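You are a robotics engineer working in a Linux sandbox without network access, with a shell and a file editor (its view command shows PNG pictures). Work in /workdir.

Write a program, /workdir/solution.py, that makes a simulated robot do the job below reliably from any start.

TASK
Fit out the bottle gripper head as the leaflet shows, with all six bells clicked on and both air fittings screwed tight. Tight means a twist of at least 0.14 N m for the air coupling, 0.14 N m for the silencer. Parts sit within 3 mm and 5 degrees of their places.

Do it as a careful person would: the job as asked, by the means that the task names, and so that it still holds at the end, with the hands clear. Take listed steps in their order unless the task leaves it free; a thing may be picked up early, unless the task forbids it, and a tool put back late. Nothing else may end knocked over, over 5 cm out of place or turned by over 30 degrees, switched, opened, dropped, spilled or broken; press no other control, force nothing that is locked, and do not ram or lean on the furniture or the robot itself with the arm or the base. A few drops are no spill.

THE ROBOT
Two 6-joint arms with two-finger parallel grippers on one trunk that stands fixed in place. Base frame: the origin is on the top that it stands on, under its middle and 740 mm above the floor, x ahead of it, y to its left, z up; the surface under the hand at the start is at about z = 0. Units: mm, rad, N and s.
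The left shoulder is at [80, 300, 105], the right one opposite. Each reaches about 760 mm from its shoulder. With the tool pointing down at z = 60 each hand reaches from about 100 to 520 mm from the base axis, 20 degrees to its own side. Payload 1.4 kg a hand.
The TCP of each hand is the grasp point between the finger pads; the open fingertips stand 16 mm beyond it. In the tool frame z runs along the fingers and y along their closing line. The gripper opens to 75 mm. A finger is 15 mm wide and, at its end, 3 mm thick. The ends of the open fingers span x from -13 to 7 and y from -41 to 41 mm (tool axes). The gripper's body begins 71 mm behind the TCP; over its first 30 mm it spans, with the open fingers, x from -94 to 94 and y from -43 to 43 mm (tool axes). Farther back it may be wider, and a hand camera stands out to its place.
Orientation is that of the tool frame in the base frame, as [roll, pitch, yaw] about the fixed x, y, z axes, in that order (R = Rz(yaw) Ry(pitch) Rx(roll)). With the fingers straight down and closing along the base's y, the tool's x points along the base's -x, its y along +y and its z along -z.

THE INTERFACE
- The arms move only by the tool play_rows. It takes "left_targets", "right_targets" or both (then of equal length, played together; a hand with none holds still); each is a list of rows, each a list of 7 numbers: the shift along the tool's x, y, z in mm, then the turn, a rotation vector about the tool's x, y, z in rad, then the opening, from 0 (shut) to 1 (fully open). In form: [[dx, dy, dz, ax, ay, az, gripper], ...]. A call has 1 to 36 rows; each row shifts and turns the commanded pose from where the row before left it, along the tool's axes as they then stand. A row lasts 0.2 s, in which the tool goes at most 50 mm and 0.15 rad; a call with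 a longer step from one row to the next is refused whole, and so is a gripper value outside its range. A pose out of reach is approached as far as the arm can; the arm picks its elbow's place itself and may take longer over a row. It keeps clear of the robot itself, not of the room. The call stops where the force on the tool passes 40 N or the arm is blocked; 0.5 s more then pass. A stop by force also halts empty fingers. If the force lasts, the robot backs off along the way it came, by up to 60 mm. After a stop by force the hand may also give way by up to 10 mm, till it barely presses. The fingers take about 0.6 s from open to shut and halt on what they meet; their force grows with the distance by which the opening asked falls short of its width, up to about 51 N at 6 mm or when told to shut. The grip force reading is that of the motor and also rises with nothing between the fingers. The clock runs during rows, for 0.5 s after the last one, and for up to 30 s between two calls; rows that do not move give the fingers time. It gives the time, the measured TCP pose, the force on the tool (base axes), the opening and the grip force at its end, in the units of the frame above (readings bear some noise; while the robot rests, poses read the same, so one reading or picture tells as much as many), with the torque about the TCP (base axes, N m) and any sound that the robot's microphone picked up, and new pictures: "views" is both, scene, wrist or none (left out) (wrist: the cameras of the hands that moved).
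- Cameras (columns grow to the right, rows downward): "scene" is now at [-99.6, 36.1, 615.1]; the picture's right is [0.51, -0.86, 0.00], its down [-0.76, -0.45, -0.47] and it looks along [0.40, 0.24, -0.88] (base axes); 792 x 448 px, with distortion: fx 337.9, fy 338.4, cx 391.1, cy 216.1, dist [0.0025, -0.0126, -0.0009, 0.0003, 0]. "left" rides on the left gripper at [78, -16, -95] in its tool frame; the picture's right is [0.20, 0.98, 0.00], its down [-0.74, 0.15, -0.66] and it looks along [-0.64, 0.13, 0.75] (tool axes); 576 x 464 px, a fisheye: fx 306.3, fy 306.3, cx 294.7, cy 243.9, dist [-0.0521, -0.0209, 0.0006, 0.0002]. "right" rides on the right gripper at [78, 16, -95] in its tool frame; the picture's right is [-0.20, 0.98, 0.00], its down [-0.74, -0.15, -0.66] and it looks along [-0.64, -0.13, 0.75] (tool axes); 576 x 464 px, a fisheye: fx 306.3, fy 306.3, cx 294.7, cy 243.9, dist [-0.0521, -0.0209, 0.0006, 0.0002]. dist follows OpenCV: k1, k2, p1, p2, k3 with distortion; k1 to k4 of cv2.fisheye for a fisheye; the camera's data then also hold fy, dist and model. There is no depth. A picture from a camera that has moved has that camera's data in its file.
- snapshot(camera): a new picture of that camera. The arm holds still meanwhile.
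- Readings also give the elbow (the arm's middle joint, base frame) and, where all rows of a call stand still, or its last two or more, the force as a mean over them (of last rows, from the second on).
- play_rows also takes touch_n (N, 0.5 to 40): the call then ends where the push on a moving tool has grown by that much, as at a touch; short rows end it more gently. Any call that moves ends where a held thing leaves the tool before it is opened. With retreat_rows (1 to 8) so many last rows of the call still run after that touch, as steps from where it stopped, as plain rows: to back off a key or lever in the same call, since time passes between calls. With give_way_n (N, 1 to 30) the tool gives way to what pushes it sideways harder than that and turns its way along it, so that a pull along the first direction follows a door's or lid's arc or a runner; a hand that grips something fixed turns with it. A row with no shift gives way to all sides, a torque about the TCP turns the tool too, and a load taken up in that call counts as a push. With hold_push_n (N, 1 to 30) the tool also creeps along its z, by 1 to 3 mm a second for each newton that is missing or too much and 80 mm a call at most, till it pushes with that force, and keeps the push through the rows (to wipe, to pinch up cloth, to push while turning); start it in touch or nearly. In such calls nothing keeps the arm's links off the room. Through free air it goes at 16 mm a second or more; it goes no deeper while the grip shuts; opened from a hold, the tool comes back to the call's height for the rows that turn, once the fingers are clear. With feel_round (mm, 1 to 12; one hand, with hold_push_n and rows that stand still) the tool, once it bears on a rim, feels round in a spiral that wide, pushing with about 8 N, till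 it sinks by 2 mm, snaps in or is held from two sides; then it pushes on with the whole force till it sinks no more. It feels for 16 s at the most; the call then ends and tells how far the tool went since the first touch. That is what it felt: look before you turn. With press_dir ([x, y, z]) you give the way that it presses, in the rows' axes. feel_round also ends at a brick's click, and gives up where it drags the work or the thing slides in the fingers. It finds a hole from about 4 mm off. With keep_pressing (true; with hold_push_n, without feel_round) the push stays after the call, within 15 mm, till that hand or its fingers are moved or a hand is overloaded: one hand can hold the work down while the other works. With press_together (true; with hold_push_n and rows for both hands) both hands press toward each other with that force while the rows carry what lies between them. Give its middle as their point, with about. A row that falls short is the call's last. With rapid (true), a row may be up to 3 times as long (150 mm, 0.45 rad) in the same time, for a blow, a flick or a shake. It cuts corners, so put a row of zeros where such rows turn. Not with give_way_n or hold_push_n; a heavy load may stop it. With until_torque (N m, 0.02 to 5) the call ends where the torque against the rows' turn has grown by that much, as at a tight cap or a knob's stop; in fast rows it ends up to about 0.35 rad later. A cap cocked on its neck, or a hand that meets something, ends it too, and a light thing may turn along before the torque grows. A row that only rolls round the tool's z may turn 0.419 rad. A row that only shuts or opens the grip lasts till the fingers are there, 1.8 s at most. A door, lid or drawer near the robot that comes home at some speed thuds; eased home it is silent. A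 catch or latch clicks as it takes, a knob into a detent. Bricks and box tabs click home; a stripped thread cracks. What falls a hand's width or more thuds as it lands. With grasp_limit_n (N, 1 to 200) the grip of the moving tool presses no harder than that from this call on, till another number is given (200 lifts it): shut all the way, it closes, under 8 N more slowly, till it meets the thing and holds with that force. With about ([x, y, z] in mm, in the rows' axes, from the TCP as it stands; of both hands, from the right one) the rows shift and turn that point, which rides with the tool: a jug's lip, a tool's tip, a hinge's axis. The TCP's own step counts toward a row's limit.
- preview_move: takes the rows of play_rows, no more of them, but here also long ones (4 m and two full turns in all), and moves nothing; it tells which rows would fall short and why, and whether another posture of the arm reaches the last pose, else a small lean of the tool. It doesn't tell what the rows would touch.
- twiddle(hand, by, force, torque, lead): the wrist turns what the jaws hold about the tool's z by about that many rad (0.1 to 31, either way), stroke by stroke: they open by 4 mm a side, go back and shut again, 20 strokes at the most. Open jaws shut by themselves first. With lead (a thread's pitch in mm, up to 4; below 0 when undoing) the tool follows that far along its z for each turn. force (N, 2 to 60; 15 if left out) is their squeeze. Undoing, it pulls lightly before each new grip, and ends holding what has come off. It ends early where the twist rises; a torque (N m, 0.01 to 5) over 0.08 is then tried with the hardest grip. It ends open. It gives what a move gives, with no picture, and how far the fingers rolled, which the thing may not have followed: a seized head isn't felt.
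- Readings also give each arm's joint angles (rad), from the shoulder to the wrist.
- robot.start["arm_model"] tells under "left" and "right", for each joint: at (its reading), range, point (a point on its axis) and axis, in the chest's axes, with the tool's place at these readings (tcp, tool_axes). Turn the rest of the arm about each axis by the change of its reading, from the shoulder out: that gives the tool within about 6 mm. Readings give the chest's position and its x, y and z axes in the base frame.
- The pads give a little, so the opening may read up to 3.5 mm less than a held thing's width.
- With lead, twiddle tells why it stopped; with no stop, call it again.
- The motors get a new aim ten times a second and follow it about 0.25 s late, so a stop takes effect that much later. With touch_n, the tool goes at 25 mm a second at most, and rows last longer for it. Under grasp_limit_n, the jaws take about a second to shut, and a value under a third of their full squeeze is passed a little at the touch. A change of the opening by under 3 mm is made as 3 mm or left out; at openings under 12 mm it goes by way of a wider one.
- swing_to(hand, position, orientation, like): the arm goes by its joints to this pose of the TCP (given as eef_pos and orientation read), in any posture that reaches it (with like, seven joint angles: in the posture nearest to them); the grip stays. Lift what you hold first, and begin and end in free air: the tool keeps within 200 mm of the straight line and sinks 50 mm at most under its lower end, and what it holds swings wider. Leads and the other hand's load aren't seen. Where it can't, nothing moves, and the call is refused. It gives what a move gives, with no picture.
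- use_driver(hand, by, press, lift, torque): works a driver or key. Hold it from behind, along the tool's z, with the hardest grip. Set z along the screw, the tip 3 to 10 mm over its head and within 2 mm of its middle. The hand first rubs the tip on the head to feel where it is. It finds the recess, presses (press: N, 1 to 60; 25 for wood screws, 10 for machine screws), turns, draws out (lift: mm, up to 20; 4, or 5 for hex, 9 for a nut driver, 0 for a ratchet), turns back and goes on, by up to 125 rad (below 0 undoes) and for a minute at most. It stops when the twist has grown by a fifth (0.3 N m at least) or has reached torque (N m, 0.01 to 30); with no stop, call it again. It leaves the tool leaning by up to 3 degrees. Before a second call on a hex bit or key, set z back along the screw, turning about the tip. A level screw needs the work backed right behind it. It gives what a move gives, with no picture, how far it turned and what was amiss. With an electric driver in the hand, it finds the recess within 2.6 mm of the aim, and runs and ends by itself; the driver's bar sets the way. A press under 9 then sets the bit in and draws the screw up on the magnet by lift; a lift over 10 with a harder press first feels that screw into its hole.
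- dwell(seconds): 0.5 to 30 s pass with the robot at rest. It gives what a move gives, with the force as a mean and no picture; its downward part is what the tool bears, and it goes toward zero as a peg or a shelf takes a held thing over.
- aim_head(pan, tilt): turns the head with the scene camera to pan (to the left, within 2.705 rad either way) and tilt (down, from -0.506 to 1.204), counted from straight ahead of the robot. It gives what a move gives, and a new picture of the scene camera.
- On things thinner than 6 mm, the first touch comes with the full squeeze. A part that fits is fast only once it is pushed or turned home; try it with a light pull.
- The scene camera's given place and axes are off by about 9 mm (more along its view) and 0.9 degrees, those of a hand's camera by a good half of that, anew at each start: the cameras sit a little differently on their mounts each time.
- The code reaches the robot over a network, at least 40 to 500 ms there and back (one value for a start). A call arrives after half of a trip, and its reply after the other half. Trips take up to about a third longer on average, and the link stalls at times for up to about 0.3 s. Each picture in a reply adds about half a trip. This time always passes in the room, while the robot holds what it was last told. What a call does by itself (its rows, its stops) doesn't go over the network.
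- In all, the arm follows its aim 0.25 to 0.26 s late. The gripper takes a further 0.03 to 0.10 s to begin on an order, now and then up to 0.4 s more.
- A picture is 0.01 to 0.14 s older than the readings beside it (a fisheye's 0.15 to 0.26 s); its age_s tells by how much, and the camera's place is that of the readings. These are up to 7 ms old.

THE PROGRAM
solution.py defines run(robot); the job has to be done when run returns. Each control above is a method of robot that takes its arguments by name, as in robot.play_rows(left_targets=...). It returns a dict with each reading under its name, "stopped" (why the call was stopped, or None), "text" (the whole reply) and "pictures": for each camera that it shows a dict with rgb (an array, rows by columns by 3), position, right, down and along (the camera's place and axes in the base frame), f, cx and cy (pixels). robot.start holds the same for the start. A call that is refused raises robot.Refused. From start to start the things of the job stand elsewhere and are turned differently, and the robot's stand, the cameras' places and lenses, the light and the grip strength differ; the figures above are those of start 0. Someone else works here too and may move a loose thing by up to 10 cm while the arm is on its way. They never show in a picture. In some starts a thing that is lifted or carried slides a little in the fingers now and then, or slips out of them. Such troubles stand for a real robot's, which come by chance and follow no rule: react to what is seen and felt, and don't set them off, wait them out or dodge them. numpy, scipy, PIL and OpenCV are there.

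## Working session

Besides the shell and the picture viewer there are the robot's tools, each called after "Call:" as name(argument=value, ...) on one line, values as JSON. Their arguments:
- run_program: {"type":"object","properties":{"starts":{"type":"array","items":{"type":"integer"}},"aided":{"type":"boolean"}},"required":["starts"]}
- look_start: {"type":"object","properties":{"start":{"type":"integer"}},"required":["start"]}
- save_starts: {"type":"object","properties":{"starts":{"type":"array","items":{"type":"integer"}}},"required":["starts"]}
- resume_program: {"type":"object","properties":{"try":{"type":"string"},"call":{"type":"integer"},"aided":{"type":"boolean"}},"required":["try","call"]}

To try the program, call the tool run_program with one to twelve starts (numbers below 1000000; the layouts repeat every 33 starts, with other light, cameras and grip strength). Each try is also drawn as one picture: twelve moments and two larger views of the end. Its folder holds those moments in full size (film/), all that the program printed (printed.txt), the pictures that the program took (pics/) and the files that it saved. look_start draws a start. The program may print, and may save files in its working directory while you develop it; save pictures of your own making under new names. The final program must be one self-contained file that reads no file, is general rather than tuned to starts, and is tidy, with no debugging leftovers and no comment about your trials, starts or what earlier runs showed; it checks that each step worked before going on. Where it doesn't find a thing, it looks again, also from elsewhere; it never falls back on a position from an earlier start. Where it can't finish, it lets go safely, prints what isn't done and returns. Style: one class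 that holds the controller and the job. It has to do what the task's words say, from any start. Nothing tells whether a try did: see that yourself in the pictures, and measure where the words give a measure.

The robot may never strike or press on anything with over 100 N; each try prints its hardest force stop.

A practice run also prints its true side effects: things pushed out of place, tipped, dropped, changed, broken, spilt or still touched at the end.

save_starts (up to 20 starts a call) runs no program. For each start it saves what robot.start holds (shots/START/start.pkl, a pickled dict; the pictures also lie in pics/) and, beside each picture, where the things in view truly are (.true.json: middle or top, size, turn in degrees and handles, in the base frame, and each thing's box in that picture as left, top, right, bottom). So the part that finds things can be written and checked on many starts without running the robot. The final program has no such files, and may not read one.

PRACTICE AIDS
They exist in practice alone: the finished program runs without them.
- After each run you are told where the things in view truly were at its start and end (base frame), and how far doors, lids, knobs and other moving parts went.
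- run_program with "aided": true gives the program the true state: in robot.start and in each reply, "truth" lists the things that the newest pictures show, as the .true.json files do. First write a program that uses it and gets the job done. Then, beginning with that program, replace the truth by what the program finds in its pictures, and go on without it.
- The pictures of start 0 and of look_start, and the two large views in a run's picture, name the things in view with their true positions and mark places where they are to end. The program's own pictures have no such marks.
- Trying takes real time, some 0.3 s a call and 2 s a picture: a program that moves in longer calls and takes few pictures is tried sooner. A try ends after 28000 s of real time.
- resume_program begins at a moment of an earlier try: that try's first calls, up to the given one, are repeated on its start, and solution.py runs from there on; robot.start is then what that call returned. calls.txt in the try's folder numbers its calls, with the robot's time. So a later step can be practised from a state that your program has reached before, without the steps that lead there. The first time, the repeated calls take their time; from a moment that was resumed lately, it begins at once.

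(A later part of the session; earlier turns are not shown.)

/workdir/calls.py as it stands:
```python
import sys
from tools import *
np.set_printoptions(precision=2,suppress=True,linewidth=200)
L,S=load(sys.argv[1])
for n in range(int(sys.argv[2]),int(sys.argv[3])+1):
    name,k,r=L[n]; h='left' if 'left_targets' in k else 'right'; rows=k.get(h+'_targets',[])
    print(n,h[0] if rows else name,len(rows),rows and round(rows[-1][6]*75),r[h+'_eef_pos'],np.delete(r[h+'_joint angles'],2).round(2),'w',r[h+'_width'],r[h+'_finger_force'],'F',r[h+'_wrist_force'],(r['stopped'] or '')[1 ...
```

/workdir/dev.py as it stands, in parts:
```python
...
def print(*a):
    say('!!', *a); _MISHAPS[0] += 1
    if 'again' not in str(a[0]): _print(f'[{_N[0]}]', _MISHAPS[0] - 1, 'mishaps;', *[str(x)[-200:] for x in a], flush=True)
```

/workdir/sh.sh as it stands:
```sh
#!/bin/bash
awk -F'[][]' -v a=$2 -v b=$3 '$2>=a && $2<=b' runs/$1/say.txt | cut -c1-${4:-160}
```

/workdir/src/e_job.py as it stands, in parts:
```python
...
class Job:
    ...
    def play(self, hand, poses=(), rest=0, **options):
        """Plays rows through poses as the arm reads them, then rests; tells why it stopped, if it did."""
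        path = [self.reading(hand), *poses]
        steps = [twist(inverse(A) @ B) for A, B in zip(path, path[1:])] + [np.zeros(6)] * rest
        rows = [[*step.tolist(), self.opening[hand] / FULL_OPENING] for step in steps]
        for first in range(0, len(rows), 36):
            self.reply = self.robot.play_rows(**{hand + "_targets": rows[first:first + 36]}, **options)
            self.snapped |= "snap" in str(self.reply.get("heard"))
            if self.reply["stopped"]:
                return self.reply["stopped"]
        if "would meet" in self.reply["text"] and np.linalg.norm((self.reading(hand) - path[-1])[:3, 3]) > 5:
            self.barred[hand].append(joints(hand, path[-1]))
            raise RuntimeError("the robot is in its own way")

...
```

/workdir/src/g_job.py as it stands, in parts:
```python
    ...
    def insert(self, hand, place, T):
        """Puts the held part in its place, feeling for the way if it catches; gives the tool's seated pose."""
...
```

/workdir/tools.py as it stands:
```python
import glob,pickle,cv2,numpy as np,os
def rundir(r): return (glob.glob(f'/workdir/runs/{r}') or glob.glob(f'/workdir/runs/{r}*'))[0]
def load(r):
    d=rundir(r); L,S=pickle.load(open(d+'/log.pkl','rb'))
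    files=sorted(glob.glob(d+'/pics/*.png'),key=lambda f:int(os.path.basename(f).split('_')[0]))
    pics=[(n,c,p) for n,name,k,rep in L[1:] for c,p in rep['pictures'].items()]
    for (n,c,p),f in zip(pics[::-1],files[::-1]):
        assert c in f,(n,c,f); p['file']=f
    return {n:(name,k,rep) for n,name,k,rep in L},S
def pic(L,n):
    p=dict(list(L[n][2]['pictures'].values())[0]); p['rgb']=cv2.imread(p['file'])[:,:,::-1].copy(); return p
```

Call:
run_program(starts=[7,17,18,20,22,23,24,25,26,28,29,30])

```text
start 7: the program ran to its end; ended at 821 s after 564 calls; force stops 0; side effects: none; picture: runs/022_start7/film.png
truly, at the start (base frame, mm): centring pin middle [680.0, -212.0, 18.0], turned 25.0 degrees; rubber sleeve middle [786.0, -412.0, 17.0], turned 66.0 degrees; centring pin middle [366.0, -328.0, 18.0], turned 107.0 degrees; rubber sleeve middle [532.0, -377.0, 17.0], turned -119.0 degrees; centring pin middle [283.0, -402.0, 18.0], turned 178.0 degrees; rubber sleeve middle [486.0, -490.0, 17.0], turned -32.0 degrees; centring pin middle [393.0, -494.0, 18.0], turned 112.0 degrees; rubber sleeve middle [626.0, -410.0, 17.0], turned 38.0 degrees; centring pin middle [452.0, -49.0, 18.0], turned 116.0 degrees; rubber sleeve middle [593.0, -101.0, 17.0], turned 136.0 degrees; centring pin middle [727.0, -151.0, 18.0], turned -163.0 degrees; rubber sleeve middle [585.0, -321.0, 17.0], turned 139.0 degrees; guide bell middle [129.0, -25.0, 25.0], turned -28.0 degrees; guide bell middle [270.0, 26.0, 25.0], turned -122.0 degrees; guide bell middle [47.0, 153.0, 25.0], turned -156.0 degrees; guide bell middle [-82.0, -52.0, 25.0], turned -73.0 degrees
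truly, at the end (base frame, mm): rubber sleeve middle [304.0, -144.0, 56.0], turned 112.0 degrees; rubber sleeve middle [421.0, -144.0, 56.0], turned -73.0 degrees; rubber sleeve middle [480.0, -203.0, 56.0], turned -12.0 degrees; rubber sleeve middle [363.0, -202.0, 56.0], turned 63.0 degrees; rubber sleeve middle [363.0, -86.0, 56.0], turned -180.0 degrees; guide bell middle [422.0, -144.0, 71.0], turned -43.0 degrees; guide bell middle [480.0, -202.0, 71.0], turned -168.0 degrees; guide bell middle [47.0, 153.0, 25.0], turned -156.0 degrees; guide bell middle [363.0, -202.0, 71.0], turned -134.0 degrees; guide bell middle [422.0, -261.0, 71.0], turned -20.0 degrees; guide bell middle [363.0, -86.0, 71.0], turned -67.0 degrees; air coupling middle [153.0, 277.0, 14.0], turned 7.0 degrees; silencer middle [346.0, 280.0, 14.0], turned -57.0 degrees
[565] 9 mishaps; on.py", line 1976, in f
    if _LOG[-1][3]['time'] > _CAP or _MISHAPS[0] > _MOST: raise KeyError('cap')
                                                          ^^^^^^^^^^^^^^^^^^^^^
KeyError: 'cap'

start 17: the program ran to its end; ended at 1116 s after 683 calls; force stops 0; side effects: none; picture: runs/022_start17/film.png
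truly, at the start (base frame, mm): centring pin middle [374.0, -94.0, 18.0], turned 123.0 degrees; rubber sleeve middle [165.0, 98.0, 17.0], turned 22.0 degrees; centring pin middle [468.0, 153.0, 18.0], turned 174.0 degrees; rubber sleeve middle [610.0, -205.0, 17.0], turned -129.0 degrees; centring pin middle [37.0, -87.0, 18.0], turned 96.0 degrees; rubber sleeve middle [301.0, -140.0, 17.0], turned -36.0 degrees; centring pin middle [291.0, -64.0, 18.0], turned -105.0 degrees; rubber sleeve middle [94.0, 22.0, 17.0], turned -15.0 degrees; centring pin middle [530.0, -142.0, 18.0], turned -50.0 degrees; rubber sleeve middle [433.0, -14.0, 17.0], turned 58.0 degrees; centring pin middle [170.0, -88.0, 18.0], turned -178.0 degrees; rubber sleeve middle [305.0, -224.0, 17.0], turned 28.0 degrees; guide bell middle [342.0, 570.0, 25.0], turned -139.0 degrees; guide bell middle [444.0, 572.0, 25.0], turned 173.0 degrees; guide bell middle [259.0, 370.0, 25.0], turned -157.0 degrees; guide bell middle [454.0, 354.0, 25.0], turned 6.0 degrees
truly, at the end (base frame, mm): centring pin middle [264.0, 150.0, 52.0], turned 153.0 degrees; rubber sleeve middle [346.0, 67.0, 56.0], turned 54.0 degrees; centring pin middle [263.0, 67.0, 52.0], turned 144.0 degrees; rubber sleeve middle [264.0, 232.0, 56.0], turned -24.0 degrees; rubber sleeve middle [264.0, 151.0, 56.0], turned -7.0 degrees; rubber sleeve middle [346.0, 150.0, 56.0], turned 37.0 degrees; rubber sleeve middle [263.0, 67.0, 56.0], turned 59.0 degrees; rubber sleeve middle [346.0, 232.0, 56.0], turned 122.0 degrees; guide bell middle [346.0, 150.0, 71.0], turned 162.0 degrees; guide bell middle [264.0, 150.0, 71.0], turned 113.0 degrees; guide bell middle [346.0, 233.0, 71.0], turned 158.0 degrees; guide bell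 middle [264.0, 67.0, 71.0], turned -55.0 degrees; guide bell middle [346.0, 68.0, 71.0], turned 22.0 degrees; guide bell middle [264.0, 232.0, 71.0], turned 67.0 degrees; air coupling middle [305.0, 296.0, 62.0], turned -53.0 degrees; silencer middle [305.0, 4.0, 63.0], turned 68.0 degrees
[683] 0 mishaps; The head is fitted out.

start 18: the program ran to its end; ended at 493 s after 316 calls; force stops 1, the hardest at 40 N; side effects: none; picture: runs/022_start18/film.png
truly, at the start (base frame, mm): centring pin middle [299.0, -452.0, 18.0], turned 3.0 degrees; rubber sleeve middle [244.0, -667.0, 17.0], turned -163.0 degrees; centring pin middle [68.0, -470.0, 18.0], turned 139.0 degrees; rubber sleeve middle [521.0, -727.0, 17.0], turned 59.0 degrees; centring pin middle [259.0, -566.0, 18.0], turned 147.0 degrees; rubber sleeve middle [152.0, -414.0, 17.0], turned 160.0 degrees; centring pin middle [339.0, -625.0, 18.0], turned 132.0 degrees; rubber sleeve middle [415.0, -211.0, 17.0], turned 140.0 degrees; centring pin middle [483.0, -490.0, 18.0], turned 1.0 degrees; rubber sleeve middle [414.0, -438.0, 17.0], turned -104.0 degrees; centring pin middle [478.0, -605.0, 18.0], turned -26.0 degrees; rubber sleeve middle [251.0, -775.0, 17.0], turned -56.0 degrees; guide bell middle [481.0, 201.0, 25.0], turned 158.0 degrees; guide bell middle [597.0, 17.0, 25.0], turned 68.0 degrees; guide bell middle [127.0, -121.0, 25.0], turned -26.0 degrees; guide bell middle [478.0, -116.0, 25.0], turned 98.0 degrees
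truly, at the end (base frame, mm): centring pin middle [347.0, -332.0, 52.0], turned 48.0 degrees; rubber sleeve middle [244.0, -667.0, 17.0], turned -163.0 degrees; centring pin middle [263.0, -168.0, 52.0], turned -72.0 degrees; rubber sleeve middle [521.0, -727.0, 17.0], turned 59.0 degrees; centring pin middle [346.0, -250.0, 52.0], turned -149.0 degrees; rubber sleeve middle [152.0, -414.0, 17.0], turned 160.0 degrees; centring pin middle [346.0, -167.0, 52.0], turned -153.0 degrees; rubber sleeve middle [415.0, -211.0, 17.0], turned 140.0 degrees; centring pin middle [264.0, -250.0, 52.0], turned 15.0 degrees; rubber sleeve middle [414.0, -438.0, 17.0], turned -104.0 degrees; centring pin middle [263.0, 31.0, 18.0], turned -18.0 degrees; rubber sleeve middle [251.0, -775.0, 17.0], turned -56.0 degrees; guide bell middle [481.0, 201.0, 25.0], turned 158.0 degrees; guide bell middle [597.0, 17.0, 25.0], turned 68.0 degrees; guide bell middle [127.0, -121.0, 25.0], turned -26.0 degrees; guide bell middle [478.0, -116.0, 25.0], turned 98.0 degrees
[316] 8 mishaps; Not done: pin, sleeve, bell, coupling, silencer

start 20: the program ran to its end; ended at 1078 s after 641 calls; force stops 0; side effects: none; picture: runs/022_start20/film.png
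truly, at the start (base frame, mm): centring pin middle [250.0, -668.0, 18.0], turned -26.0 degrees; rubber sleeve middle [604.0, -470.0, 17.0], turned 135.0 degrees; centring pin middle [166.0, -260.0, 18.0], turned 159.0 degrees; rubber sleeve middle [565.0, -619.0, 17.0], turned 44.0 degrees; centring pin middle [93.0, -519.0, 18.0], turned 7.0 degrees; rubber sleeve middle [429.0, -751.0, 17.0], turned 179.0 degrees; centring pin middle [495.0, -279.0, 18.0], turned -154.0 degrees; rubber sleeve middle [388.0, -476.0, 17.0], turned 26.0 degrees; centring pin middle [271.0, -483.0, 18.0], turned 4.0 degrees; rubber sleeve middle [446.0, -578.0, 17.0], turned 169.0 degrees; centring pin middle [432.0, -366.0, 18.0], turned 167.0 degrees; rubber sleeve middle [343.0, -552.0, 17.0], turned 62.0 degrees; guide bell middle [301.0, 19.0, 25.0], turned -24.0 degrees; guide bell middle [421.0, -270.0, 25.0], turned 77.0 degrees; guide bell middle [365.0, 129.0, 25.0], turned 176.0 degrees; guide bell middle [147.0, -106.0, 25.0], turned -144.0 degrees
truly, at the end (base frame, mm): rubber sleeve middle [264.0, -167.0, 56.0], turned 179.0 degrees; centring pin middle [264.0, -250.0, 52.0], turned -171.0 degrees; rubber sleeve middle [264.0, -250.0, 56.0], turned 70.0 degrees; centring pin middle [264.0, -167.0, 52.0], turned 128.0 degrees; rubber sleeve middle [264.0, -332.0, 56.0], turned -168.0 degrees; rubber sleeve middle [347.0, -168.0, 56.0], turned 65.0 degrees; centring pin middle [264.0, -333.0, 52.0], turned 66.0 degrees; rubber sleeve middle [347.0, -333.0, 56.0], turned -121.0 degrees; rubber sleeve middle [347.0, -249.0, 56.0], turned 117.0 degrees; guide bell middle [346.0, -333.0, 71.0], turned -84.0 degrees; guide bell middle [346.0, -168.0, 71.0], turned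 107.0 degrees; guide bell middle [264.0, -250.0, 71.0], turned 100.0 degrees; guide bell middle [346.0, -250.0, 71.0], turned 172.0 degrees; guide bell middle [264.0, -332.0, 71.0], turned -63.0 degrees; guide bell middle [264.0, -168.0, 71.0], turned 110.0 degrees; air coupling middle [305.0, -104.0, 62.0], turned 45.0 degrees
[641] 0 mishaps; The head is fitted out.

start 22: the program ran to its end; ended at 1210 s after 768 calls; force stops 0; side effects: none; picture: runs/022_start22/film.png
truly, at the start (base frame, mm): centring pin middle [401.0, -406.0, 18.0], turned -5.0 degrees; rubber sleeve middle [544.0, -261.0, 17.0], turned -1.0 degrees; centring pin middle [760.0, -168.0, 18.0], turned 9.0 degrees; rubber sleeve middle [334.0, -313.0, 17.0], turned 127.0 degrees; centring pin middle [649.0, -272.0, 18.0], turned 113.0 degrees; rubber sleeve middle [707.0, -437.0, 17.0], turned 148.0 degrees; centring pin middle [552.0, -121.0, 18.0], turned 78.0 degrees; rubber sleeve middle [505.0, -469.0, 17.0], turned 38.0 degrees; centring pin middle [696.0, -63.0, 18.0], turned 127.0 degrees; rubber sleeve middle [767.0, -269.0, 17.0], turned 12.0 degrees; centring pin middle [478.0, -212.0, 18.0], turned 30.0 degrees; rubber sleeve middle [725.0, -335.0, 17.0], turned -1.0 degrees; guide bell middle [277.0, -215.0, 25.0], turned 171.0 degrees; guide bell middle [259.0, 301.0, 25.0], turned -60.0 degrees; guide bell middle [463.0, -36.0, 25.0], turned -78.0 degrees; guide bell middle [108.0, 165.0, 25.0], turned 14.0 degrees
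truly, at the end (base frame, mm): rubber sleeve middle [351.0, -73.0, 56.0], turned 21.0 degrees; centring pin middle [293.0, -132.0, 52.0], turned 22.0 degrees; rubber sleeve middle [409.0, -131.0, 56.0], turned 140.0 degrees; rubber sleeve middle [234.0, -73.0, 56.0], turned -150.0 degrees; centring pin middle [292.0, -15.0, 52.0], turned 92.0 degrees; rubber sleeve middle [292.0, -15.0, 56.0], turned 111.0 degrees; centring pin middle [234.0, -73.0, 52.0], turned 157.0 degrees; rubber sleeve middle [351.0, -190.0, 56.0], turned 25.0 degrees; rubber sleeve middle [292.0, -132.0, 56.0], turned 33.0 degrees; guide bell middle [409.0, -132.0, 71.0], turned 155.0 degrees; guide bell middle [234.0, -73.0, 71.0], turned 149.0 degrees; guide bell middle [351.0, -190.0, 71.0], turned -10.0 degrees; guide bell middle [293.0, -132.0, 71.0], turned -93.0 degrees; guide bell middle [293.0, -15.0, 71.0], turned -16.0 degrees; guide bell middle [351.0, -73.0, 71.0], turned 69.0 degrees; air coupling middle [218.0, 1.0, 62.0], turned -93.0 degrees
[768] 0 mishaps; The head is fitted out.

start 23: the program ran to its end; ended at 1142 s after 619 calls; force stops 0; side effects: none; picture: runs/022_start23/film.png
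truly, at the start (base frame, mm): centring pin middle [445.0, 56.0, 18.0], turned 169.0 degrees; rubber sleeve middle [422.0, -195.0, 17.0], turned -81.0 degrees; centring pin middle [203.0, -378.0, 18.0], turned -71.0 degrees; rubber sleeve middle [256.0, -193.0, 17.0], turned 86.0 degrees; centring pin middle [526.0, -360.0, 18.0], turned 154.0 degrees; rubber sleeve middle [273.0, -444.0, 17.0], turned -68.0 degrees; centring pin middle [430.0, -400.0, 18.0], turned -44.0 degrees; rubber sleeve middle [152.0, -164.0, 17.0], turned 73.0 degrees; centring pin middle [355.0, -369.0, 18.0], turned 100.0 degrees; rubber sleeve middle [326.0, -146.0, 17.0], turned -2.0 degrees; centring pin middle [489.0, -94.0, 18.0], turned 18.0 degrees; rubber sleeve middle [520.0, -241.0, 17.0], turned -41.0 degrees; guide bell middle [167.0, 0.0, 25.0], turned 102.0 degrees; guide bell middle [203.0, 452.0, 25.0], turned 47.0 degrees; guide bell middle [294.0, 519.0, 25.0], turned -72.0 degrees; guide bell middle [168.0, 124.0, 25.0], turned 104.0 degrees
truly, at the end (base frame, mm): centring pin middle [264.0, -33.0, 52.0], turned 139.0 degrees; rubber sleeve middle [264.0, 133.0, 56.0], turned -54.0 degrees; centring pin middle [264.0, 50.0, 52.0], turned 64.0 degrees; rubber sleeve middle [264.0, -33.0, 56.0], turned 113.0 degrees; rubber sleeve middle [263.0, 50.0, 56.0], turned 27.0 degrees; rubber sleeve middle [347.0, -33.0, 56.0], turned 110.0 degrees; centring pin middle [264.0, 133.0, 52.0], turned 174.0 degrees; rubber sleeve middle [346.0, 132.0, 56.0], turned 11.0 degrees; rubber sleeve middle [346.0, 50.0, 56.0], turned 3.0 degrees; guide bell middle [264.0, 132.0, 71.0], turned 86.0 degrees; guide bell middle [346.0, 132.0, 71.0], turned -28.0 degrees; guide bell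 middle [264.0, -33.0, 71.0], turned -176.0 degrees; guide bell middle [346.0, 50.0, 71.0], turned 74.0 degrees; guide bell middle [346.0, -33.0, 71.0], turned -47.0 degrees; guide bell middle [264.0, 50.0, 71.0], turned 19.0 degrees; air coupling middle [305.0, 196.0, 62.0], turned 121.0 degrees
[619] 0 mishaps; The head is fitted out.

start 24: the program ran to its end; ended at 1374 s after 749 calls; force stops 0; side effects: none; picture: runs/022_start24/film.png
truly, at the start (base frame, mm): centring pin middle [490.0, -132.0, 18.0], turned 91.0 degrees; rubber sleeve middle [204.0, -343.0, 17.0], turned 118.0 degrees; rubber sleeve middle [250.0, -563.0, 17.0], turned -129.0 degrees; centring pin middle [625.0, -540.0, 18.0], turned -55.0 degrees; rubber sleeve middle [189.0, -431.0, 17.0], turned 8.0 degrees; centring pin middle [374.0, -337.0, 18.0], turned 53.0 degrees; rubber sleeve middle [351.0, -403.0, 17.0], turned -70.0 degrees; centring pin middle [84.0, -571.0, 18.0], turned 179.0 degrees; rubber sleeve middle [264.0, -420.0, 17.0], turned 112.0 degrees; centring pin middle [375.0, -511.0, 18.0], turned -13.0 degrees; rubber sleeve middle [463.0, -454.0, 17.0], turned 70.0 degrees; guide bell middle [368.0, 132.0, 25.0], turned -68.0 degrees; guide bell middle [157.0, -107.0, 25.0], turned -72.0 degrees; guide bell middle [180.0, 278.0, 25.0], turned 111.0 degrees; guide bell middle [459.0, 134.0, 25.0], turned 151.0 degrees; guide bell middle [202.0, 70.0, 25.0], turned 97.0 degrees
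truly, at the end (base frame, mm): centring pin middle [264.0, -67.0, 52.0], turned 105.0 degrees; rubber sleeve middle [264.0, -232.0, 56.0], turned -178.0 degrees; centring pin middle [264.0, -150.0, 52.0], turned -106.0 degrees; centring pin middle [264.0, -233.0, 52.0], turned -10.0 degrees; rubber sleeve middle [264.0, -150.0, 56.0], turned 101.0 degrees; rubber sleeve middle [346.0, -150.0, 56.0], turned -35.0 degrees; centring pin middle [346.0, -149.0, 52.0], turned -72.0 degrees; rubber sleeve middle [346.0, -68.0, 56.0], turned 166.0 degrees; centring pin middle [347.0, -67.0, 52.0], turned 62.0 degrees; rubber sleeve middle [264.0, -67.0, 56.0], turned 118.0 degrees; guide bell middle [346.0, -233.0, 71.0], turned -136.0 degrees; guide bell middle [346.0, -150.0, 71.0], turned -102.0 degrees; guide bell middle [264.0, -232.0, 71.0], turned -55.0 degrees; guide bell middle [264.0, -150.0, 71.0], turned 106.0 degrees; guide bell middle [346.0, -67.0, 71.0], turned 66.0 degrees; guide bell middle [264.0, -67.0, 71.0], turned 27.0 degrees
[749] 4 mishaps; The head is fitted out.

start 25: the program ran to its end; ended at 1270 s after 730 calls; force stops 0; side effects: none; picture: runs/022_start25/film.png
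truly, at the start (base frame, mm): centring pin middle [262.0, -266.0, 18.0], turned -57.0 degrees; rubber sleeve middle [98.0, -156.0, 17.0], turned -38.0 degrees; centring pin middle [471.0, 276.0, 18.0], turned 80.0 degrees; rubber sleeve middle [108.0, -34.0, 17.0], turned 131.0 degrees; centring pin middle [527.0, -63.0, 18.0], turned 85.0 degrees; rubber sleeve middle [434.0, 41.0, 17.0], turned 11.0 degrees; centring pin middle [493.0, 148.0, 18.0], turned -99.0 degrees; rubber sleeve middle [276.0, 45.0, 17.0], turned -72.0 degrees; centring pin middle [290.0, -56.0, 18.0], turned 49.0 degrees; rubber sleeve middle [546.0, -215.0, 17.0], turned 125.0 degrees; centring pin middle [446.0, -97.0, 18.0], turned -128.0 degrees; rubber sleeve middle [73.0, 132.0, 17.0], turned -107.0 degrees; guide bell middle [356.0, 561.0, 25.0], turned -96.0 degrees; guide bell middle [114.0, 555.0, 25.0], turned -8.0 degrees; guide bell middle [318.0, 458.0, 25.0], turned -1.0 degrees; guide bell middle [308.0, 674.0, 25.0], turned -99.0 degrees
truly, at the end (base frame, mm): centring pin middle [264.0, 250.0, 52.0], turned 78.0 degrees; rubber sleeve middle [264.0, 250.0, 56.0], turned 32.0 degrees; rubber sleeve middle [347.0, 167.0, 56.0], turned -179.0 degrees; rubber sleeve middle [347.0, 250.0, 56.0], turned 32.0 degrees; rubber sleeve middle [346.0, 333.0, 56.0], turned -22.0 degrees; centring pin middle [347.0, 167.0, 52.0], turned 78.0 degrees; rubber sleeve middle [264.0, 168.0, 56.0], turned 173.0 degrees; centring pin middle [264.0, 168.0, 52.0], turned -97.0 degrees; rubber sleeve middle [264.0, 333.0, 56.0], turned -26.0 degrees; guide bell middle [346.0, 332.0, 71.0], turned -125.0 degrees; guide bell middle [346.0, 167.0, 71.0], turned -113.0 degrees; guide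 bell middle [264.0, 250.0, 71.0], turned 95.0 degrees; guide bell middle [264.0, 168.0, 71.0], turned -173.0 degrees; guide bell middle [264.0, 333.0, 71.0], turned 45.0 degrees; guide bell middle [346.0, 250.0, 71.0], turned -121.0 degrees; air coupling middle [305.0, 396.0, 62.0], turned -171.0 degrees
[730] 4 mishaps; The head is fitted out.

start 26: the program ran to its end; ended at 1278 s after 689 calls; force stops 0; side effects: none; picture: runs/022_start26/film.png
truly, at the start (base frame, mm): centring pin middle [392.0, 225.0, 18.0], turned 84.0 degrees; rubber sleeve middle [406.0, -176.0, 17.0], turned 140.0 degrees; centring pin middle [218.0, -199.0, 18.0], turned 57.0 degrees; rubber sleeve middle [369.0, -71.0, 17.0], turned -174.0 degrees; centring pin middle [303.0, -195.0, 18.0], turned 87.0 degrees; rubber sleeve middle [146.0, 55.0, 17.0], turned -123.0 degrees; centring pin middle [147.0, -9.0, 18.0], turned -85.0 degrees; rubber sleeve middle [432.0, -7.0, 17.0], turned 67.0 degrees; centring pin middle [583.0, -116.0, 18.0], turned -98.0 degrees; rubber sleeve middle [461.0, -104.0, 17.0], turned 47.0 degrees; centring pin middle [417.0, -332.0, 18.0], turned 143.0 degrees; rubber sleeve middle [129.0, -155.0, 17.0], turned 80.0 degrees; guide bell middle [407.0, 112.0, 25.0], turned -47.0 degrees; guide bell middle [327.0, 464.0, 25.0], turned -117.0 degrees; guide bell middle [43.0, 520.0, 25.0], turned 16.0 degrees; guide bell middle [251.0, 587.0, 25.0], turned -47.0 degrees
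truly, at the end (base frame, mm): centring pin middle [264.0, 232.0, 52.0], turned 68.0 degrees; rubber sleeve middle [264.0, 150.0, 56.0], turned -173.0 degrees; rubber sleeve middle [264.0, 67.0, 56.0], turned -173.0 degrees; centring pin middle [264.0, 151.0, 52.0], turned 132.0 degrees; rubber sleeve middle [346.0, 67.0, 56.0], turned -82.0 degrees; centring pin middle [346.0, 68.0, 52.0], turned -38.0 degrees; rubber sleeve middle [346.0, 232.0, 56.0], turned 87.0 degrees; rubber sleeve middle [264.0, 232.0, 56.0], turned 126.0 degrees; centring pin middle [264.0, 67.0, 52.0], turned -158.0 degrees; rubber sleeve middle [347.0, 150.0, 56.0], turned 116.0 degrees; guide bell middle [264.0, 68.0, 71.0], turned -92.0 degrees; guide bell middle [346.0, 150.0, 71.0], turned -130.0 degrees; guide bell middle [264.0, 233.0, 71.0], turned -115.0 degrees; guide bell middle [346.0, 67.0, 71.0], turned -136.0 degrees; guide bell middle [346.0, 232.0, 71.0], turned 89.0 degrees; guide bell middle [264.0, 150.0, 71.0], turned -75.0 degrees
[689] 2 mishaps; The head is fitted out.

start 28: the program ran to its end; ended at 690 s after 342 calls; force stops 0; side effects: none; picture: runs/022_start28/film.png
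truly, at the start (base frame, mm): centring pin middle [450.0, 115.0, 18.0], turned -127.0 degrees; rubber sleeve middle [427.0, -203.0, 17.0], turned -15.0 degrees; centring pin middle [346.0, -235.0, 18.0], turned -90.0 degrees; rubber sleeve middle [643.0, -153.0, 17.0], turned 62.0 degrees; centring pin middle [415.0, -289.0, 18.0], turned -170.0 degrees; rubber sleeve middle [433.0, -6.0, 17.0], turned 102.0 degrees; centring pin middle [454.0, -117.0, 18.0], turned 68.0 degrees; rubber sleeve middle [149.0, 107.0, 17.0], turned 12.0 degrees; centring pin middle [308.0, -60.0, 18.0], turned 151.0 degrees; rubber sleeve middle [567.0, -171.0, 17.0], turned -27.0 degrees; centring pin middle [219.0, -248.0, 18.0], turned -29.0 degrees; rubber sleeve middle [178.0, -74.0, 17.0], turned 39.0 degrees; guide bell middle [393.0, 612.0, 25.0], turned -78.0 degrees; guide bell middle [274.0, 362.0, 25.0], turned -89.0 degrees; guide bell middle [466.0, 314.0, 25.0], turned 120.0 degrees; guide bell middle [157.0, 341.0, 25.0], turned -7.0 degrees
truly, at the end (base frame, mm): centring pin middle [347.0, 67.0, 52.0], turned -142.0 degrees; rubber sleeve middle [427.0, -203.0, 17.0], turned -15.0 degrees; centring pin middle [263.0, 67.0, 52.0], turned -45.0 degrees; rubber sleeve middle [643.0, -153.0, 17.0], turned 62.0 degrees; centring pin middle [264.0, 232.0, 52.0], turned -50.0 degrees; rubber sleeve middle [264.0, 67.0, 56.0], turned 63.0 degrees; centring pin middle [264.0, 150.0, 52.0], turned 98.0 degrees; rubber sleeve middle [346.0, 150.0, 56.0], turned 47.0 degrees; centring pin middle [346.0, 150.0, 52.0], turned -179.0 degrees; rubber sleeve middle [265.0, 151.0, 66.0], turned 16.0 degrees; centring pin middle [347.0, 232.0, 52.0], turned 31.0 degrees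; rubber sleeve middle [347.0, 67.0, 56.0], turned 75.0 degrees; guide bell middle [274.0, 362.0, 25.0], turned -89.0 degrees; guide bell middle [466.0, 314.0, 25.0], turned 120.0 degrees; guide bell middle [157.0, 341.0, 25.0], turned -7.0 degrees; guide bell middle [172.0, 578.0, 25.0], turned 88.0 degrees
[343] 9 mishaps; on.py", line 1976, in f
    if _LOG[-1][3]['time'] > _CAP or _MISHAPS[0] > _MOST: raise KeyError('cap')
                                                          ^^^^^^^^^^^^^^^^^^^^^
KeyError: 'cap'

start 29: the program ran to its end; ended at 1349 s after 712 calls; force stops 0; side effects: none; picture: runs/022_start29/film.png
truly, at the start (base frame, mm): rubber sleeve middle [424.0, -99.0, 17.0], turned -76.0 degrees; centring pin middle [165.0, -320.0, 18.0], turned -138.0 degrees; rubber sleeve middle [403.0, -588.0, 17.0], turned -114.0 degrees; centring pin middle [-3.0, -524.0, 18.0], turned 78.0 degrees; rubber sleeve middle [272.0, -394.0, 17.0], turned -110.0 degrees; centring pin middle [438.0, -367.0, 18.0], turned 1.0 degrees; rubber sleeve middle [369.0, -191.0, 17.0], turned -116.0 degrees; centring pin middle [369.0, -472.0, 18.0], turned -70.0 degrees; rubber sleeve middle [213.0, -488.0, 17.0], turned 129.0 degrees; centring pin middle [375.0, -375.0, 18.0], turned 116.0 degrees; rubber sleeve middle [204.0, -608.0, 17.0], turned -98.0 degrees; guide bell middle [85.0, -118.0, 25.0], turned -24.0 degrees; guide bell middle [351.0, 294.0, 25.0], turned -42.0 degrees; guide bell middle [136.0, 45.0, 25.0], turned -142.0 degrees; guide bell middle [544.0, 179.0, 25.0], turned -70.0 degrees; guide bell middle [245.0, 237.0, 25.0], turned 100.0 degrees
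truly, at the end (base frame, mm): centring pin middle [213.0, -150.0, 52.0], turned 174.0 degrees; rubber sleeve middle [296.0, -149.0, 56.0], turned -80.0 degrees; centring pin middle [214.0, -232.0, 52.0], turned -163.0 degrees; rubber sleeve middle [215.0, -233.0, 56.0], turned -3.0 degrees; rubber sleeve middle [214.0, -68.0, 56.0], turned -39.0 degrees; centring pin middle [214.0, -67.0, 52.0], turned 76.0 degrees; rubber sleeve middle [296.0, -68.0, 56.0], turned -89.0 degrees; centring pin middle [296.0, -149.0, 52.0], turned -11.0 degrees; rubber sleeve middle [213.0, -150.0, 56.0], turned -161.0 degrees; centring pin middle [297.0, -67.0, 52.0], turned 176.0 degrees; rubber sleeve middle [296.0, -232.0, 56.0], turned -28.0 degrees; guide bell middle [296.0, -150.0, 71.0], turned -24.0 degrees; guide bell middle [214.0, -150.0, 71.0], turned -118.0 degrees; guide bell middle [296.0, -68.0, 71.0], turned 173.0 degrees; guide bell middle [214.0, -232.0, 71.0], turned -130.0 degrees; guide bell middle [296.0, -232.0, 71.0], turned 39.0 degrees
[712] 5 mishaps; The head is fitted out.

start 30: the program ran to its end; ended at 1177 s after 659 calls; force stops 0; side effects: none; picture: runs/022_start30/film.png
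truly, at the start (base frame, mm): centring pin middle [321.0, -149.0, 18.0], turned -85.0 degrees; rubber sleeve middle [322.0, -292.0, 17.0], turned 40.0 degrees; centring pin middle [155.0, -188.0, 18.0], turned 49.0 degrees; rubber sleeve middle [175.0, -17.0, 17.0], turned -95.0 degrees; centring pin middle [654.0, -222.0, 18.0], turned 28.0 degrees; rubber sleeve middle [177.0, -384.0, 17.0], turned -29.0 degrees; centring pin middle [248.0, -142.0, 18.0], turned 166.0 degrees; rubber sleeve middle [461.0, -282.0, 17.0], turned 150.0 degrees; centring pin middle [249.0, -221.0, 18.0], turned -89.0 degrees; rubber sleeve middle [419.0, -171.0, 17.0], turned -156.0 degrees; centring pin middle [401.0, -378.0, 18.0], turned -88.0 degrees; rubber sleeve middle [87.0, -102.0, 17.0], turned -147.0 degrees; guide bell middle [168.0, 68.0, 25.0], turned 112.0 degrees; guide bell middle [284.0, 291.0, 25.0], turned 142.0 degrees; guide bell middle [300.0, 506.0, 25.0], turned -141.0 degrees; guide bell middle [414.0, 67.0, 25.0], turned 86.0 degrees
truly, at the end (base frame, mm): rubber sleeve middle [346.0, 50.0, 56.0], turned 84.0 degrees; centring pin middle [264.0, 50.0, 52.0], turned 109.0 degrees; rubber sleeve middle [264.0, 50.0, 56.0], turned -116.0 degrees; centring pin middle [264.0, -32.0, 52.0], turned 73.0 degrees; rubber sleeve middle [264.0, -33.0, 56.0], turned 91.0 degrees; rubber sleeve middle [264.0, 133.0, 56.0], turned -157.0 degrees; rubber sleeve middle [346.0, 132.0, 56.0], turned -121.0 degrees; centring pin middle [264.0, 133.0, 52.0], turned -14.0 degrees; rubber sleeve middle [346.0, -33.0, 56.0], turned 131.0 degrees; guide bell middle [346.0, 50.0, 71.0], turned 82.0 degrees; guide bell middle [264.0, -33.0, 71.0], turned 97.0 degrees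; guide bell middle [346.0, 133.0, 71.0], turned 156.0 degrees; guide bell middle [264.0, 132.0, 71.0], turned 116.0 degrees; guide bell middle [264.0, 50.0, 71.0], turned -106.0 degrees; guide bell middle [346.0, -33.0, 71.0], turned 136.0 degrees; air coupling middle [305.0, 196.0, 62.0], turned 48.0 degrees
[659] 2 mishaps; The head is fitted out.
```

```bash
cd /workdir; grep -E '!!|heard|no plan' runs/022_*/say.txt | grep -v 'fitted out' | cut -c10-170; python3 st2.py sleeve 022 | head -4 | cut -c1-400; grep -h -E -A4 'COCKING' runs/022_*/say.txt | grep -E 'COCK|sits|tamp' | cut -c1-120 | head -70
```

```text
start18/say.txt:[139] heard: thud
start18/say.txt:[139] !! Trying again: a move was stopped: stopped in row 9 (right hand): the held thing left the tool; the commanded pose is now the measured on
start18/say.txt:[154] !! Trying again: the fingers missed a pin
start18/say.txt:[172] !! Trying again: the fingers missed a pin
start18/say.txt:[193] !! Trying again: the fingers missed a pin
start18/say.txt:[214] !! Trying again: the fingers missed a pin
start18/say.txt:[230] !! Trying again: the fingers missed a pin
start18/say.txt:[246] !! Trying again: the fingers missed a pin
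start18/say.txt:[257] !! Trying again: a move was stopped: stopped in row 1 (right hand): the held thing left the tool; the commanded pose is now the measured on
start18/say.txt:[316] !! Not done: pin, sleeve, bell, coupling, silencer
start24/say.txt:[69] !! Trying again: a move was stopped: stopped in row 3 (right hand): the held thing left the tool; the commanded pose is now the measured one
start24/say.txt:[321] heard: thud
start24/say.txt:[321] !! Trying again: a swing was stopped: stopped in row 4 (right hand): the held thing left the tool; the commanded pose is now the measured o
start24/say.txt:[478] !! Trying again: a move was stopped: stopped in row 11 (right hand): the held thing left the tool; the commanded pose is now the measured o
start24/say.txt:[493] !! Trying again: a swing was stopped: stopped in row 11 (right hand): the held thing left the tool; the commanded pose is now the measured 
start25/say.txt:[128] !! Trying again: a move was stopped: stopped in row 3 (right hand): the held thing left the tool; the commanded pose is now the measured on
start25/say.txt:[441] !! Trying again: a move was stopped: stopped in row 5 (left hand): the held thing left the tool; the commanded pose is now the measured one
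start25/say.txt:[485] !! Trying again: a bell does not come down to the table
start25/say.txt:[488] !! Trying again: a move was stopped: stopped in row 5 (left hand): the held thing left the tool; the commanded pose is now the measured one
start26/say.txt:[343] heard: thud
start26/say.txt:[343] !! Trying again: a move was stopped: stopped in row 5 (left hand): the held thing left the tool; the commanded pose is now the measured one
start26/say.txt:[401] !! Trying again: a move was stopped: stopped in row 5 (left hand): the held thing left the tool; the commanded pose is now the measured one
start28/say.txt:[287] !! Trying again: a pose is out of reach
start28/say.txt:[300] !! Trying again: a cocked sleeve is out of reach
start28/say.txt:[306] !! Trying again: a cocked sleeve is out of reach
start28/say.txt:[312] !! Trying again: a cocked sleeve is out of reach
start28/say.txt:[318] !! Trying again: a cocked sleeve is out of reach
start28/say.txt:[324] !! Trying again: a cocked sleeve is out of reach
start28/say.txt:[330] !! Trying again: a cocked sleeve is out of reach
start28/say.txt:[336] !! Trying again: a cocked sleeve is out of reach
start28/say.txt:[342] !! Trying again: a cocked sleeve is out of reach
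start28/say.txt:[343] !! Traceback (most recent call last):
start29/say.txt:[128] !! Trying again: the robot is in its own way
start29/say.txt:[143] !! Trying again: the robot is in its own way
start29/say.txt:[151] !! Trying again: the robot is in its own way
start29/say.txt:[165] !! Trying again: the robot is in its own way
start29/say.txt:[504] !! Trying again: the robot is in its own way
start30/say.txt:[480] !! Trying again: the robot is in its own way
start30/say.txt:[495] heard: thud
start30/say.txt:[495] !! Trying again: a swing was stopped: stopped in row 11 (left hand): the held thing left the tool; the commanded pose is now the measured o
start7/say.txt:[424] !! Trying again: the robot is in its own way
start7/say.txt:[491] !! Trying again: the robot is in its own way
start7/say.txt:[501] !! Trying again: the robot is in its own way
start7/say.txt:[511] !! Trying again: the robot is in its own way
start7/say.txt:[523] !! Trying again: the robot is in its own way
start7/say.txt:[533] !! Trying again: the robot is in its own way
start7/say.txt:[543] !! Trying again: the robot is in its own way
start7/say.txt:[553] !! Trying again: the robot is in its own way
start7/say.txt:[564] !! Trying again: the robot is in its own way
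start7/say.txt:[565] !! Traceback (most recent call last):
022 64 felt 8
 sits z [-0.8 -0.7 -0.7 -0.7 -0.6 -0.5 -0.4 -0.3 -0.3 -0.3 -0.3 -0.3 -0.2 -0.1 -0.1 -0.1 -0.1 -0.  -0.  -0.  -0.  -0.  -0.  -0.   0.   0.   0.   0.   0.1  0.1  0.1  0.1  0.1  0.1  0.2  0.2  0.2  0.2  0.2
  0.2  0.3  0.4  0.4  0.4  0.4  0.4  0.4  0.5  0.5  0.6  0.7  0.7  0.8  0.8  2.   4.6  5.1  6.5  6.7  6.7  8.6  8.8  9.9 10.3]
   tart20:213 right 29 over [0.2, -0.2, 2.3] low [17.7, 17.2] felt 1 [0.6, -0.5, 0.1]
[299]   COCKING 0.3011150913722312 7.716261565530357
[305]   sits (0.8, array([-0.2 ,  0.05, -0.01, -0.02, -0.45, -0.  ]))
[207]   COCKING 0.5478782632118915 8.226669804559211
[213]   sits (0.8, array([-0.16, -0.33,  0.81,  0.26,  0.67,  0.  ]))
[350]   COCKING 5.679433786708865 7.930678593405471
[356]   sits (0.69, array([-1.02,  0.4 , 10.29,  2.92, -8.84,  0.01]))
[362]    tamp off [-0.1 -0.9  2.6] [-0.  -0.1  0.3] F [-1.9, -0.4, 4.0] Mz -0.02 w 0.0 42.8  
[366]   sits (0.86, array([ 0.35, -0.15, -0.52,  0.02, -0.03, -0.  ]))
[398]   COCKING 5.573402573236345 5.34775404105479
[404]   sits (0.8, array([-0.4 , -0.07,  8.61,  0.85, -8.08,  0.  ]))
[409]    tamp off [-1.   1.   2.3] [ 0.4 -0.2  0.2] F [0.5, -1.9, 7.1] Mz -0.01 w 0.0 40.6  
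[413]   sits (0.74, array([ 0.03, -0.01, -0.72,  0.36, -0.12, -0.  ]))
[199]   COCKING 3.9996064027304943 4.983980423102717
[205]   sits (0.78, array([ 0.08, -0.38,  6.45, -4.93, -5.44, -0.  ]))
[212]    tamp off [-0.7  0.7  4.1] [ 0.4 -0.2 -0.1] F [-1.1, 0.5, 8.9] Mz -0.02 w 0.0 37.1  
[216]   sits (0.78, array([ 0.53, -0.19,  0.38,  0.17, -0.24, -0.  ]))
[254]   COCKING 3.5092033305797217 3.596792802744992
[260]   sits (0.73, array([ 0.06,  0.4 ,  0.68,  1.  , -0.88, -0.  ]))
[232]   COCKING 4.790149261838094 7.74618268523777
[238]   sits (0.69, array([-1.2 , -0.07,  9.87,  1.87, -8.23,  0.02]))
[243]    tamp off [-0.2  1.7  2.6] [ 0.4 -0.4 -0.1] F [-0.6, 0.0, 5.4] Mz 0.01 w 0.0 40.3  
[247]   sits (0.79, array([ 0.03,  0.16,  0.09,  0.54, -0.45, -0.  ]))
[284]   COCKING 2.47583614427377 8.101132651033879
[290]   sits (0.93, array([-0.04,  0.4 , -0.69, -0.56,  0.4 , -0.  ]))
[363]   COCKING 5.646740079358939 5.936648420297561
[369]   sits (0.69, array([-0.27,  0.08,  6.72,  6.6 , -4.59, -0.01]))
[374]    tamp off [0.6 0.7 2.7] [ 0.3 -0.3 -0.1] F [0.2, 0.4, 8.4] Mz 0.01 w 0.0 41.6  
[378]   sits (0.81, array([ 0.14, -0.05, -0.57, -0.31,  0.43,  0.  ]))
[227]   COCKING 5.683946358504625 4.875249250185753
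[233]   sits (0.81, array([ 0.03,  0.22,  0.58, -0.4 , -0.31, -0.  ]))
[283]   COCKING 2.370794304561954 8.725484333571673
[323]   COCKING 4.357467669082362 2.2468673614717716
[329]   sits (0.84, array([ 0.64, -0.15, -0.  ,  0.14,  0.1 ,  0.  ]))
[228]   COCKING 0.6080691235288858 4.217234659840631
[234]   sits (0.77, array([-0.2 ,  0.2 ,  6.67,  7.11,  3.7 , -0.01]))
[242]    tamp off [-0.  -0.3  1. ] [-0.2  0.   0. ] F [-1.2, -1.6, 2.5] Mz 0.02 w 0.0 35.2  
[246]   sits (0.75, array([-0.17, -0.09,  0.24,  0.45,  0.09, -0.  ]))
[284]   COCKING 2.720527727456816 2.2628299630265456
[290]   sits (0.77, array([-0.12, -0.01,  1.98, -3.09,  3.92,  0.  ]))
[296]    tamp off [0.2 0.9 2.1] [ 0.4 -0.3  0.2] F [0.5, 0.1, 10.0] Mz 0.01 w 0.0 36.2  
[300]   sits (0.82, array([-0.1 , -0.05, -0.26,  0.06, -0.06,  0.  ]))
[240]   COCKING 2.93021297994227 2.741011336308314
[246]   sits (0.81, array([ 0.58,  0.  ,  4.56, -1.79,  3.71, -0.  ]))
[254]    tamp off [-0.4 -0.3  2.4] [ 0.1 -0.4  0.2] F [1.2, 0.7, 7.5] Mz -0.05 w 0.0 45.8  
[258]   sits (0.71, array([ 0.1 ,  0.01, -0.06, -0.03, -0.26,  0.  ]))
[334]   COCKING 2.010679484609497 4.598795103632872
[340]   sits (0.73, array([ 0.97, -0.31,  5.07,  2.85,  7.15,  0.01]))
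[345]    tamp off [2.8 1.7 3.5] [ 0.4 -0.5 -0.1] F [-1.0, -0.8, 3.8] Mz 0.01 w 0.0 44.1  T
[349]   sits (0.77, array([ 0.05,  0.04, -0.43, -0.51, -0.38, -0.  ]))
```

```bash
cd /workdir; ./sh.sh 022_start7 418 426 170; ./sh.sh 022_start7 484 535 170; python3 calls.py 022_start7 486 492; python3 - <<'E'
import sys; sys.path.insert(0,'/workdir')
from tools import *
for r,ns in (('022_start7',(424,491,501,511)),('022_start29',(128,143,151,165,504)),('022_start30',(480,))):
    L,S=load(r)
    for n in ns:
        t=L[n][2]['text']; i=t.index('would meet'); print(r,n,t[max(0,i-110):i+110].replace('\n',' '))
E
```

```text
[419]   sits (0.86, array([-0.59,  0.08,  0.16, -0.05,  0.13,  0.  ]))
[419] bell right cost -7.9 [ 42. 142.   2.] 0 -> [-41.26 -82.52   0.  ] lean 20 t 568.8
[423]   pick (1.0, array([-2.08,  0.13, -0.24]))
[423]   grooves [3.68 0.66]
[424] !! Trying again: the robot is in its own way
[487] bell left cost -4.9 [ 41. 143.   1.] 0 -> [-41.26  82.52   0.  ] lean 29 t 690.0
[490]   pick (0.98, array([-1.67,  1.7 ,  0.11]))
[490]   grooves [54.53  0.65]
[491] !! Trying again: the robot is in its own way
[497] bell left cost -0.6 [ 40. 144.   1.] 0 -> [-41.26  82.52   0.  ] lean 29 t 703.4
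[500]   pick (0.98, array([ 0.26, -0.35,  0.32]))
[500]   grooves [34.48  1.57]
[501] !! Trying again: the robot is in its own way
[507] bell left cost 4.6 [ 40. 144.   1.] 0 -> [-41.26  82.52   0.  ] lean 29 t 716.4
[510]   pick (1.0, array([ 0.5 ,  1.27, -0.99]))
[510]   grooves [33.59  1.34]
[511] !! Trying again: the robot is in its own way
[518] bell right cost 10.8 [ 40. 145.   0.] 0 -> [-41.26  82.52   0.  ] lean 20 t 737.4
[522]   pick (0.92, array([-0.58, -1.93,  1.8 ]))
[522]   grooves [17.37  1.03]
[523] !! Trying again: the robot is in its own way
[529] bell right cost 15.0 [ 40. 143.   2.] 0 -> [-41.26  82.52   0.  ] lean 9 t 759.1
[532]   pick (0.96, array([ 0.35, -0.8 , -0.72]))
[532]   grooves [5.64 0.52]
[533] !! Trying again: the robot is in its own way
486 l 4 75 [290.9, -138.9, 171.1] [ 1.09  0.59  0.91  1.21  1.34 -1.22] w 75.0 0.1 F [-1.9, 2.6, -1.7]  
487 l 1 75 [290.8, -139.1, 171.2] [ 1.09  0.59  0.91  1.21  1.34 -1.22] w 75.0 0.1 F [-1.3, 1.5, -1.3]  
488 l 13 71 [60.8, 166.5, 159.9] [ 1.8  -0.72  2.15  1.4   1.97  0.96] w 71.0 0.1 F [0.2, -1.8, 1.0]  
489 l 4 71 [62.5, 173.8, 76.3] [ 1.82 -0.74  2.48  1.18  1.99  1.  ] w 71.0 0.1 F [0.0, -0.9, 0.5]  
490 l 1 71 [62.5, 173.8, 76.3] [ 1.82 -0.74  2.49  1.18  1.99  1.  ] w 71.0 0.0 F [-0.2, -1.2, 0.8]  
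491 l 3 71 [62.5, 173.9, 76.2] [ 1.82 -0.74  2.49  1.18  1.99  1.  ] w 71.0 0.2 F [0.0, -0.4, 0.2]  
492 l 2 71 [62.5, 173.9, 76.2] [ 1.82 -0.74  2.49  1.18  1.99  1.  ] w 71.0 0.0 F [-1.2, -0.5, 0.6]  
022_start7 424 elbow: [50.0, -139.9, 329.0] right hand out of reach, approached as far as the arm can: row 5 (row 5: the arm would meet the robot's body; short by 6.0 mm and 0.0 rad) right joints allow a turn about the tool's z of: [0.
022_start7 491 t_elbow: [99.1, 454.1, 298.9] left hand out of reach, approached as far as the arm can: row 1 (row 1: the arm would meet the robot's body; short by 11.0 mm and 0.017 rad) right_eef_pos: [-72.3, -583.8, 283.1] right_orien
022_start7 501 t_elbow: [98.0, 431.0, 318.1] left hand out of reach, approached as far as the arm can: row 1 (row 1: the arm would meet the robot's body; short by 8.0 mm and 0.0 rad) right_eef_pos: [-72.3, -583.8, 283.1] right_orientat
022_start7 511 t_elbow: [91.9, 474.9, 279.0] left hand out of reach, approached as far as the arm can: row 2 (row 2: the arm would meet the robot's body; short by 7.0 mm and 0.0 rad) right_eef_pos: [-72.2, -583.8, 283.1] right_orientat
022_start29 128 lbow: [-73.9, -286.9, 319.0] right hand out of reach, approached as far as the arm can: row 2 (row 2: the arm would meet the robot's body; short by 14.0 mm and 0.0 rad) right joints allow a turn about the tool's z of: [0
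022_start29 143 lbow: [-86.2, -267.9, 307.0] right hand out of reach, approached as far as the arm can: row 1 (row 1: the arm would meet the robot's body; short by 4.0 mm and 0.0 rad) right joints allow a turn about the tool's z of: [0.
022_start29 151 elbow: [27.0, -188.8, 331.1] right hand out of reach, approached as far as the arm can: row 8 (row 8: the arm would meet the robot's body; short by 11.0 mm and 0.14 rad) right joints allow a turn about the tool's z of: [
022_start29 165 lbow: [-57.1, -299.1, 330.1] right hand out of reach, approached as far as the arm can: row 1 (row 1: the arm would meet the robot's body; short by 8.0 mm and 0.0 rad) right joints allow a turn about the tool's z of: [0.
022_start29 504 elbow: [81.9, -112.9, 309.0] right hand out of reach, approached as far as the arm can: row 1 (row 1: the arm would meet the robot's body; short by 9.0 mm and 0.0 rad) right joints allow a turn about the tool's z of: [1.
022_start30 480 _elbow: [-46.1, 207.8, 314.0] left hand out of reach, approached as far as the arm can: row 1 (row 1: the arm would meet the robot's body; short by 8.0 mm and 0.0 rad) right_eef_pos: [-68.7, -588.1, 284.1] right_orientat
```

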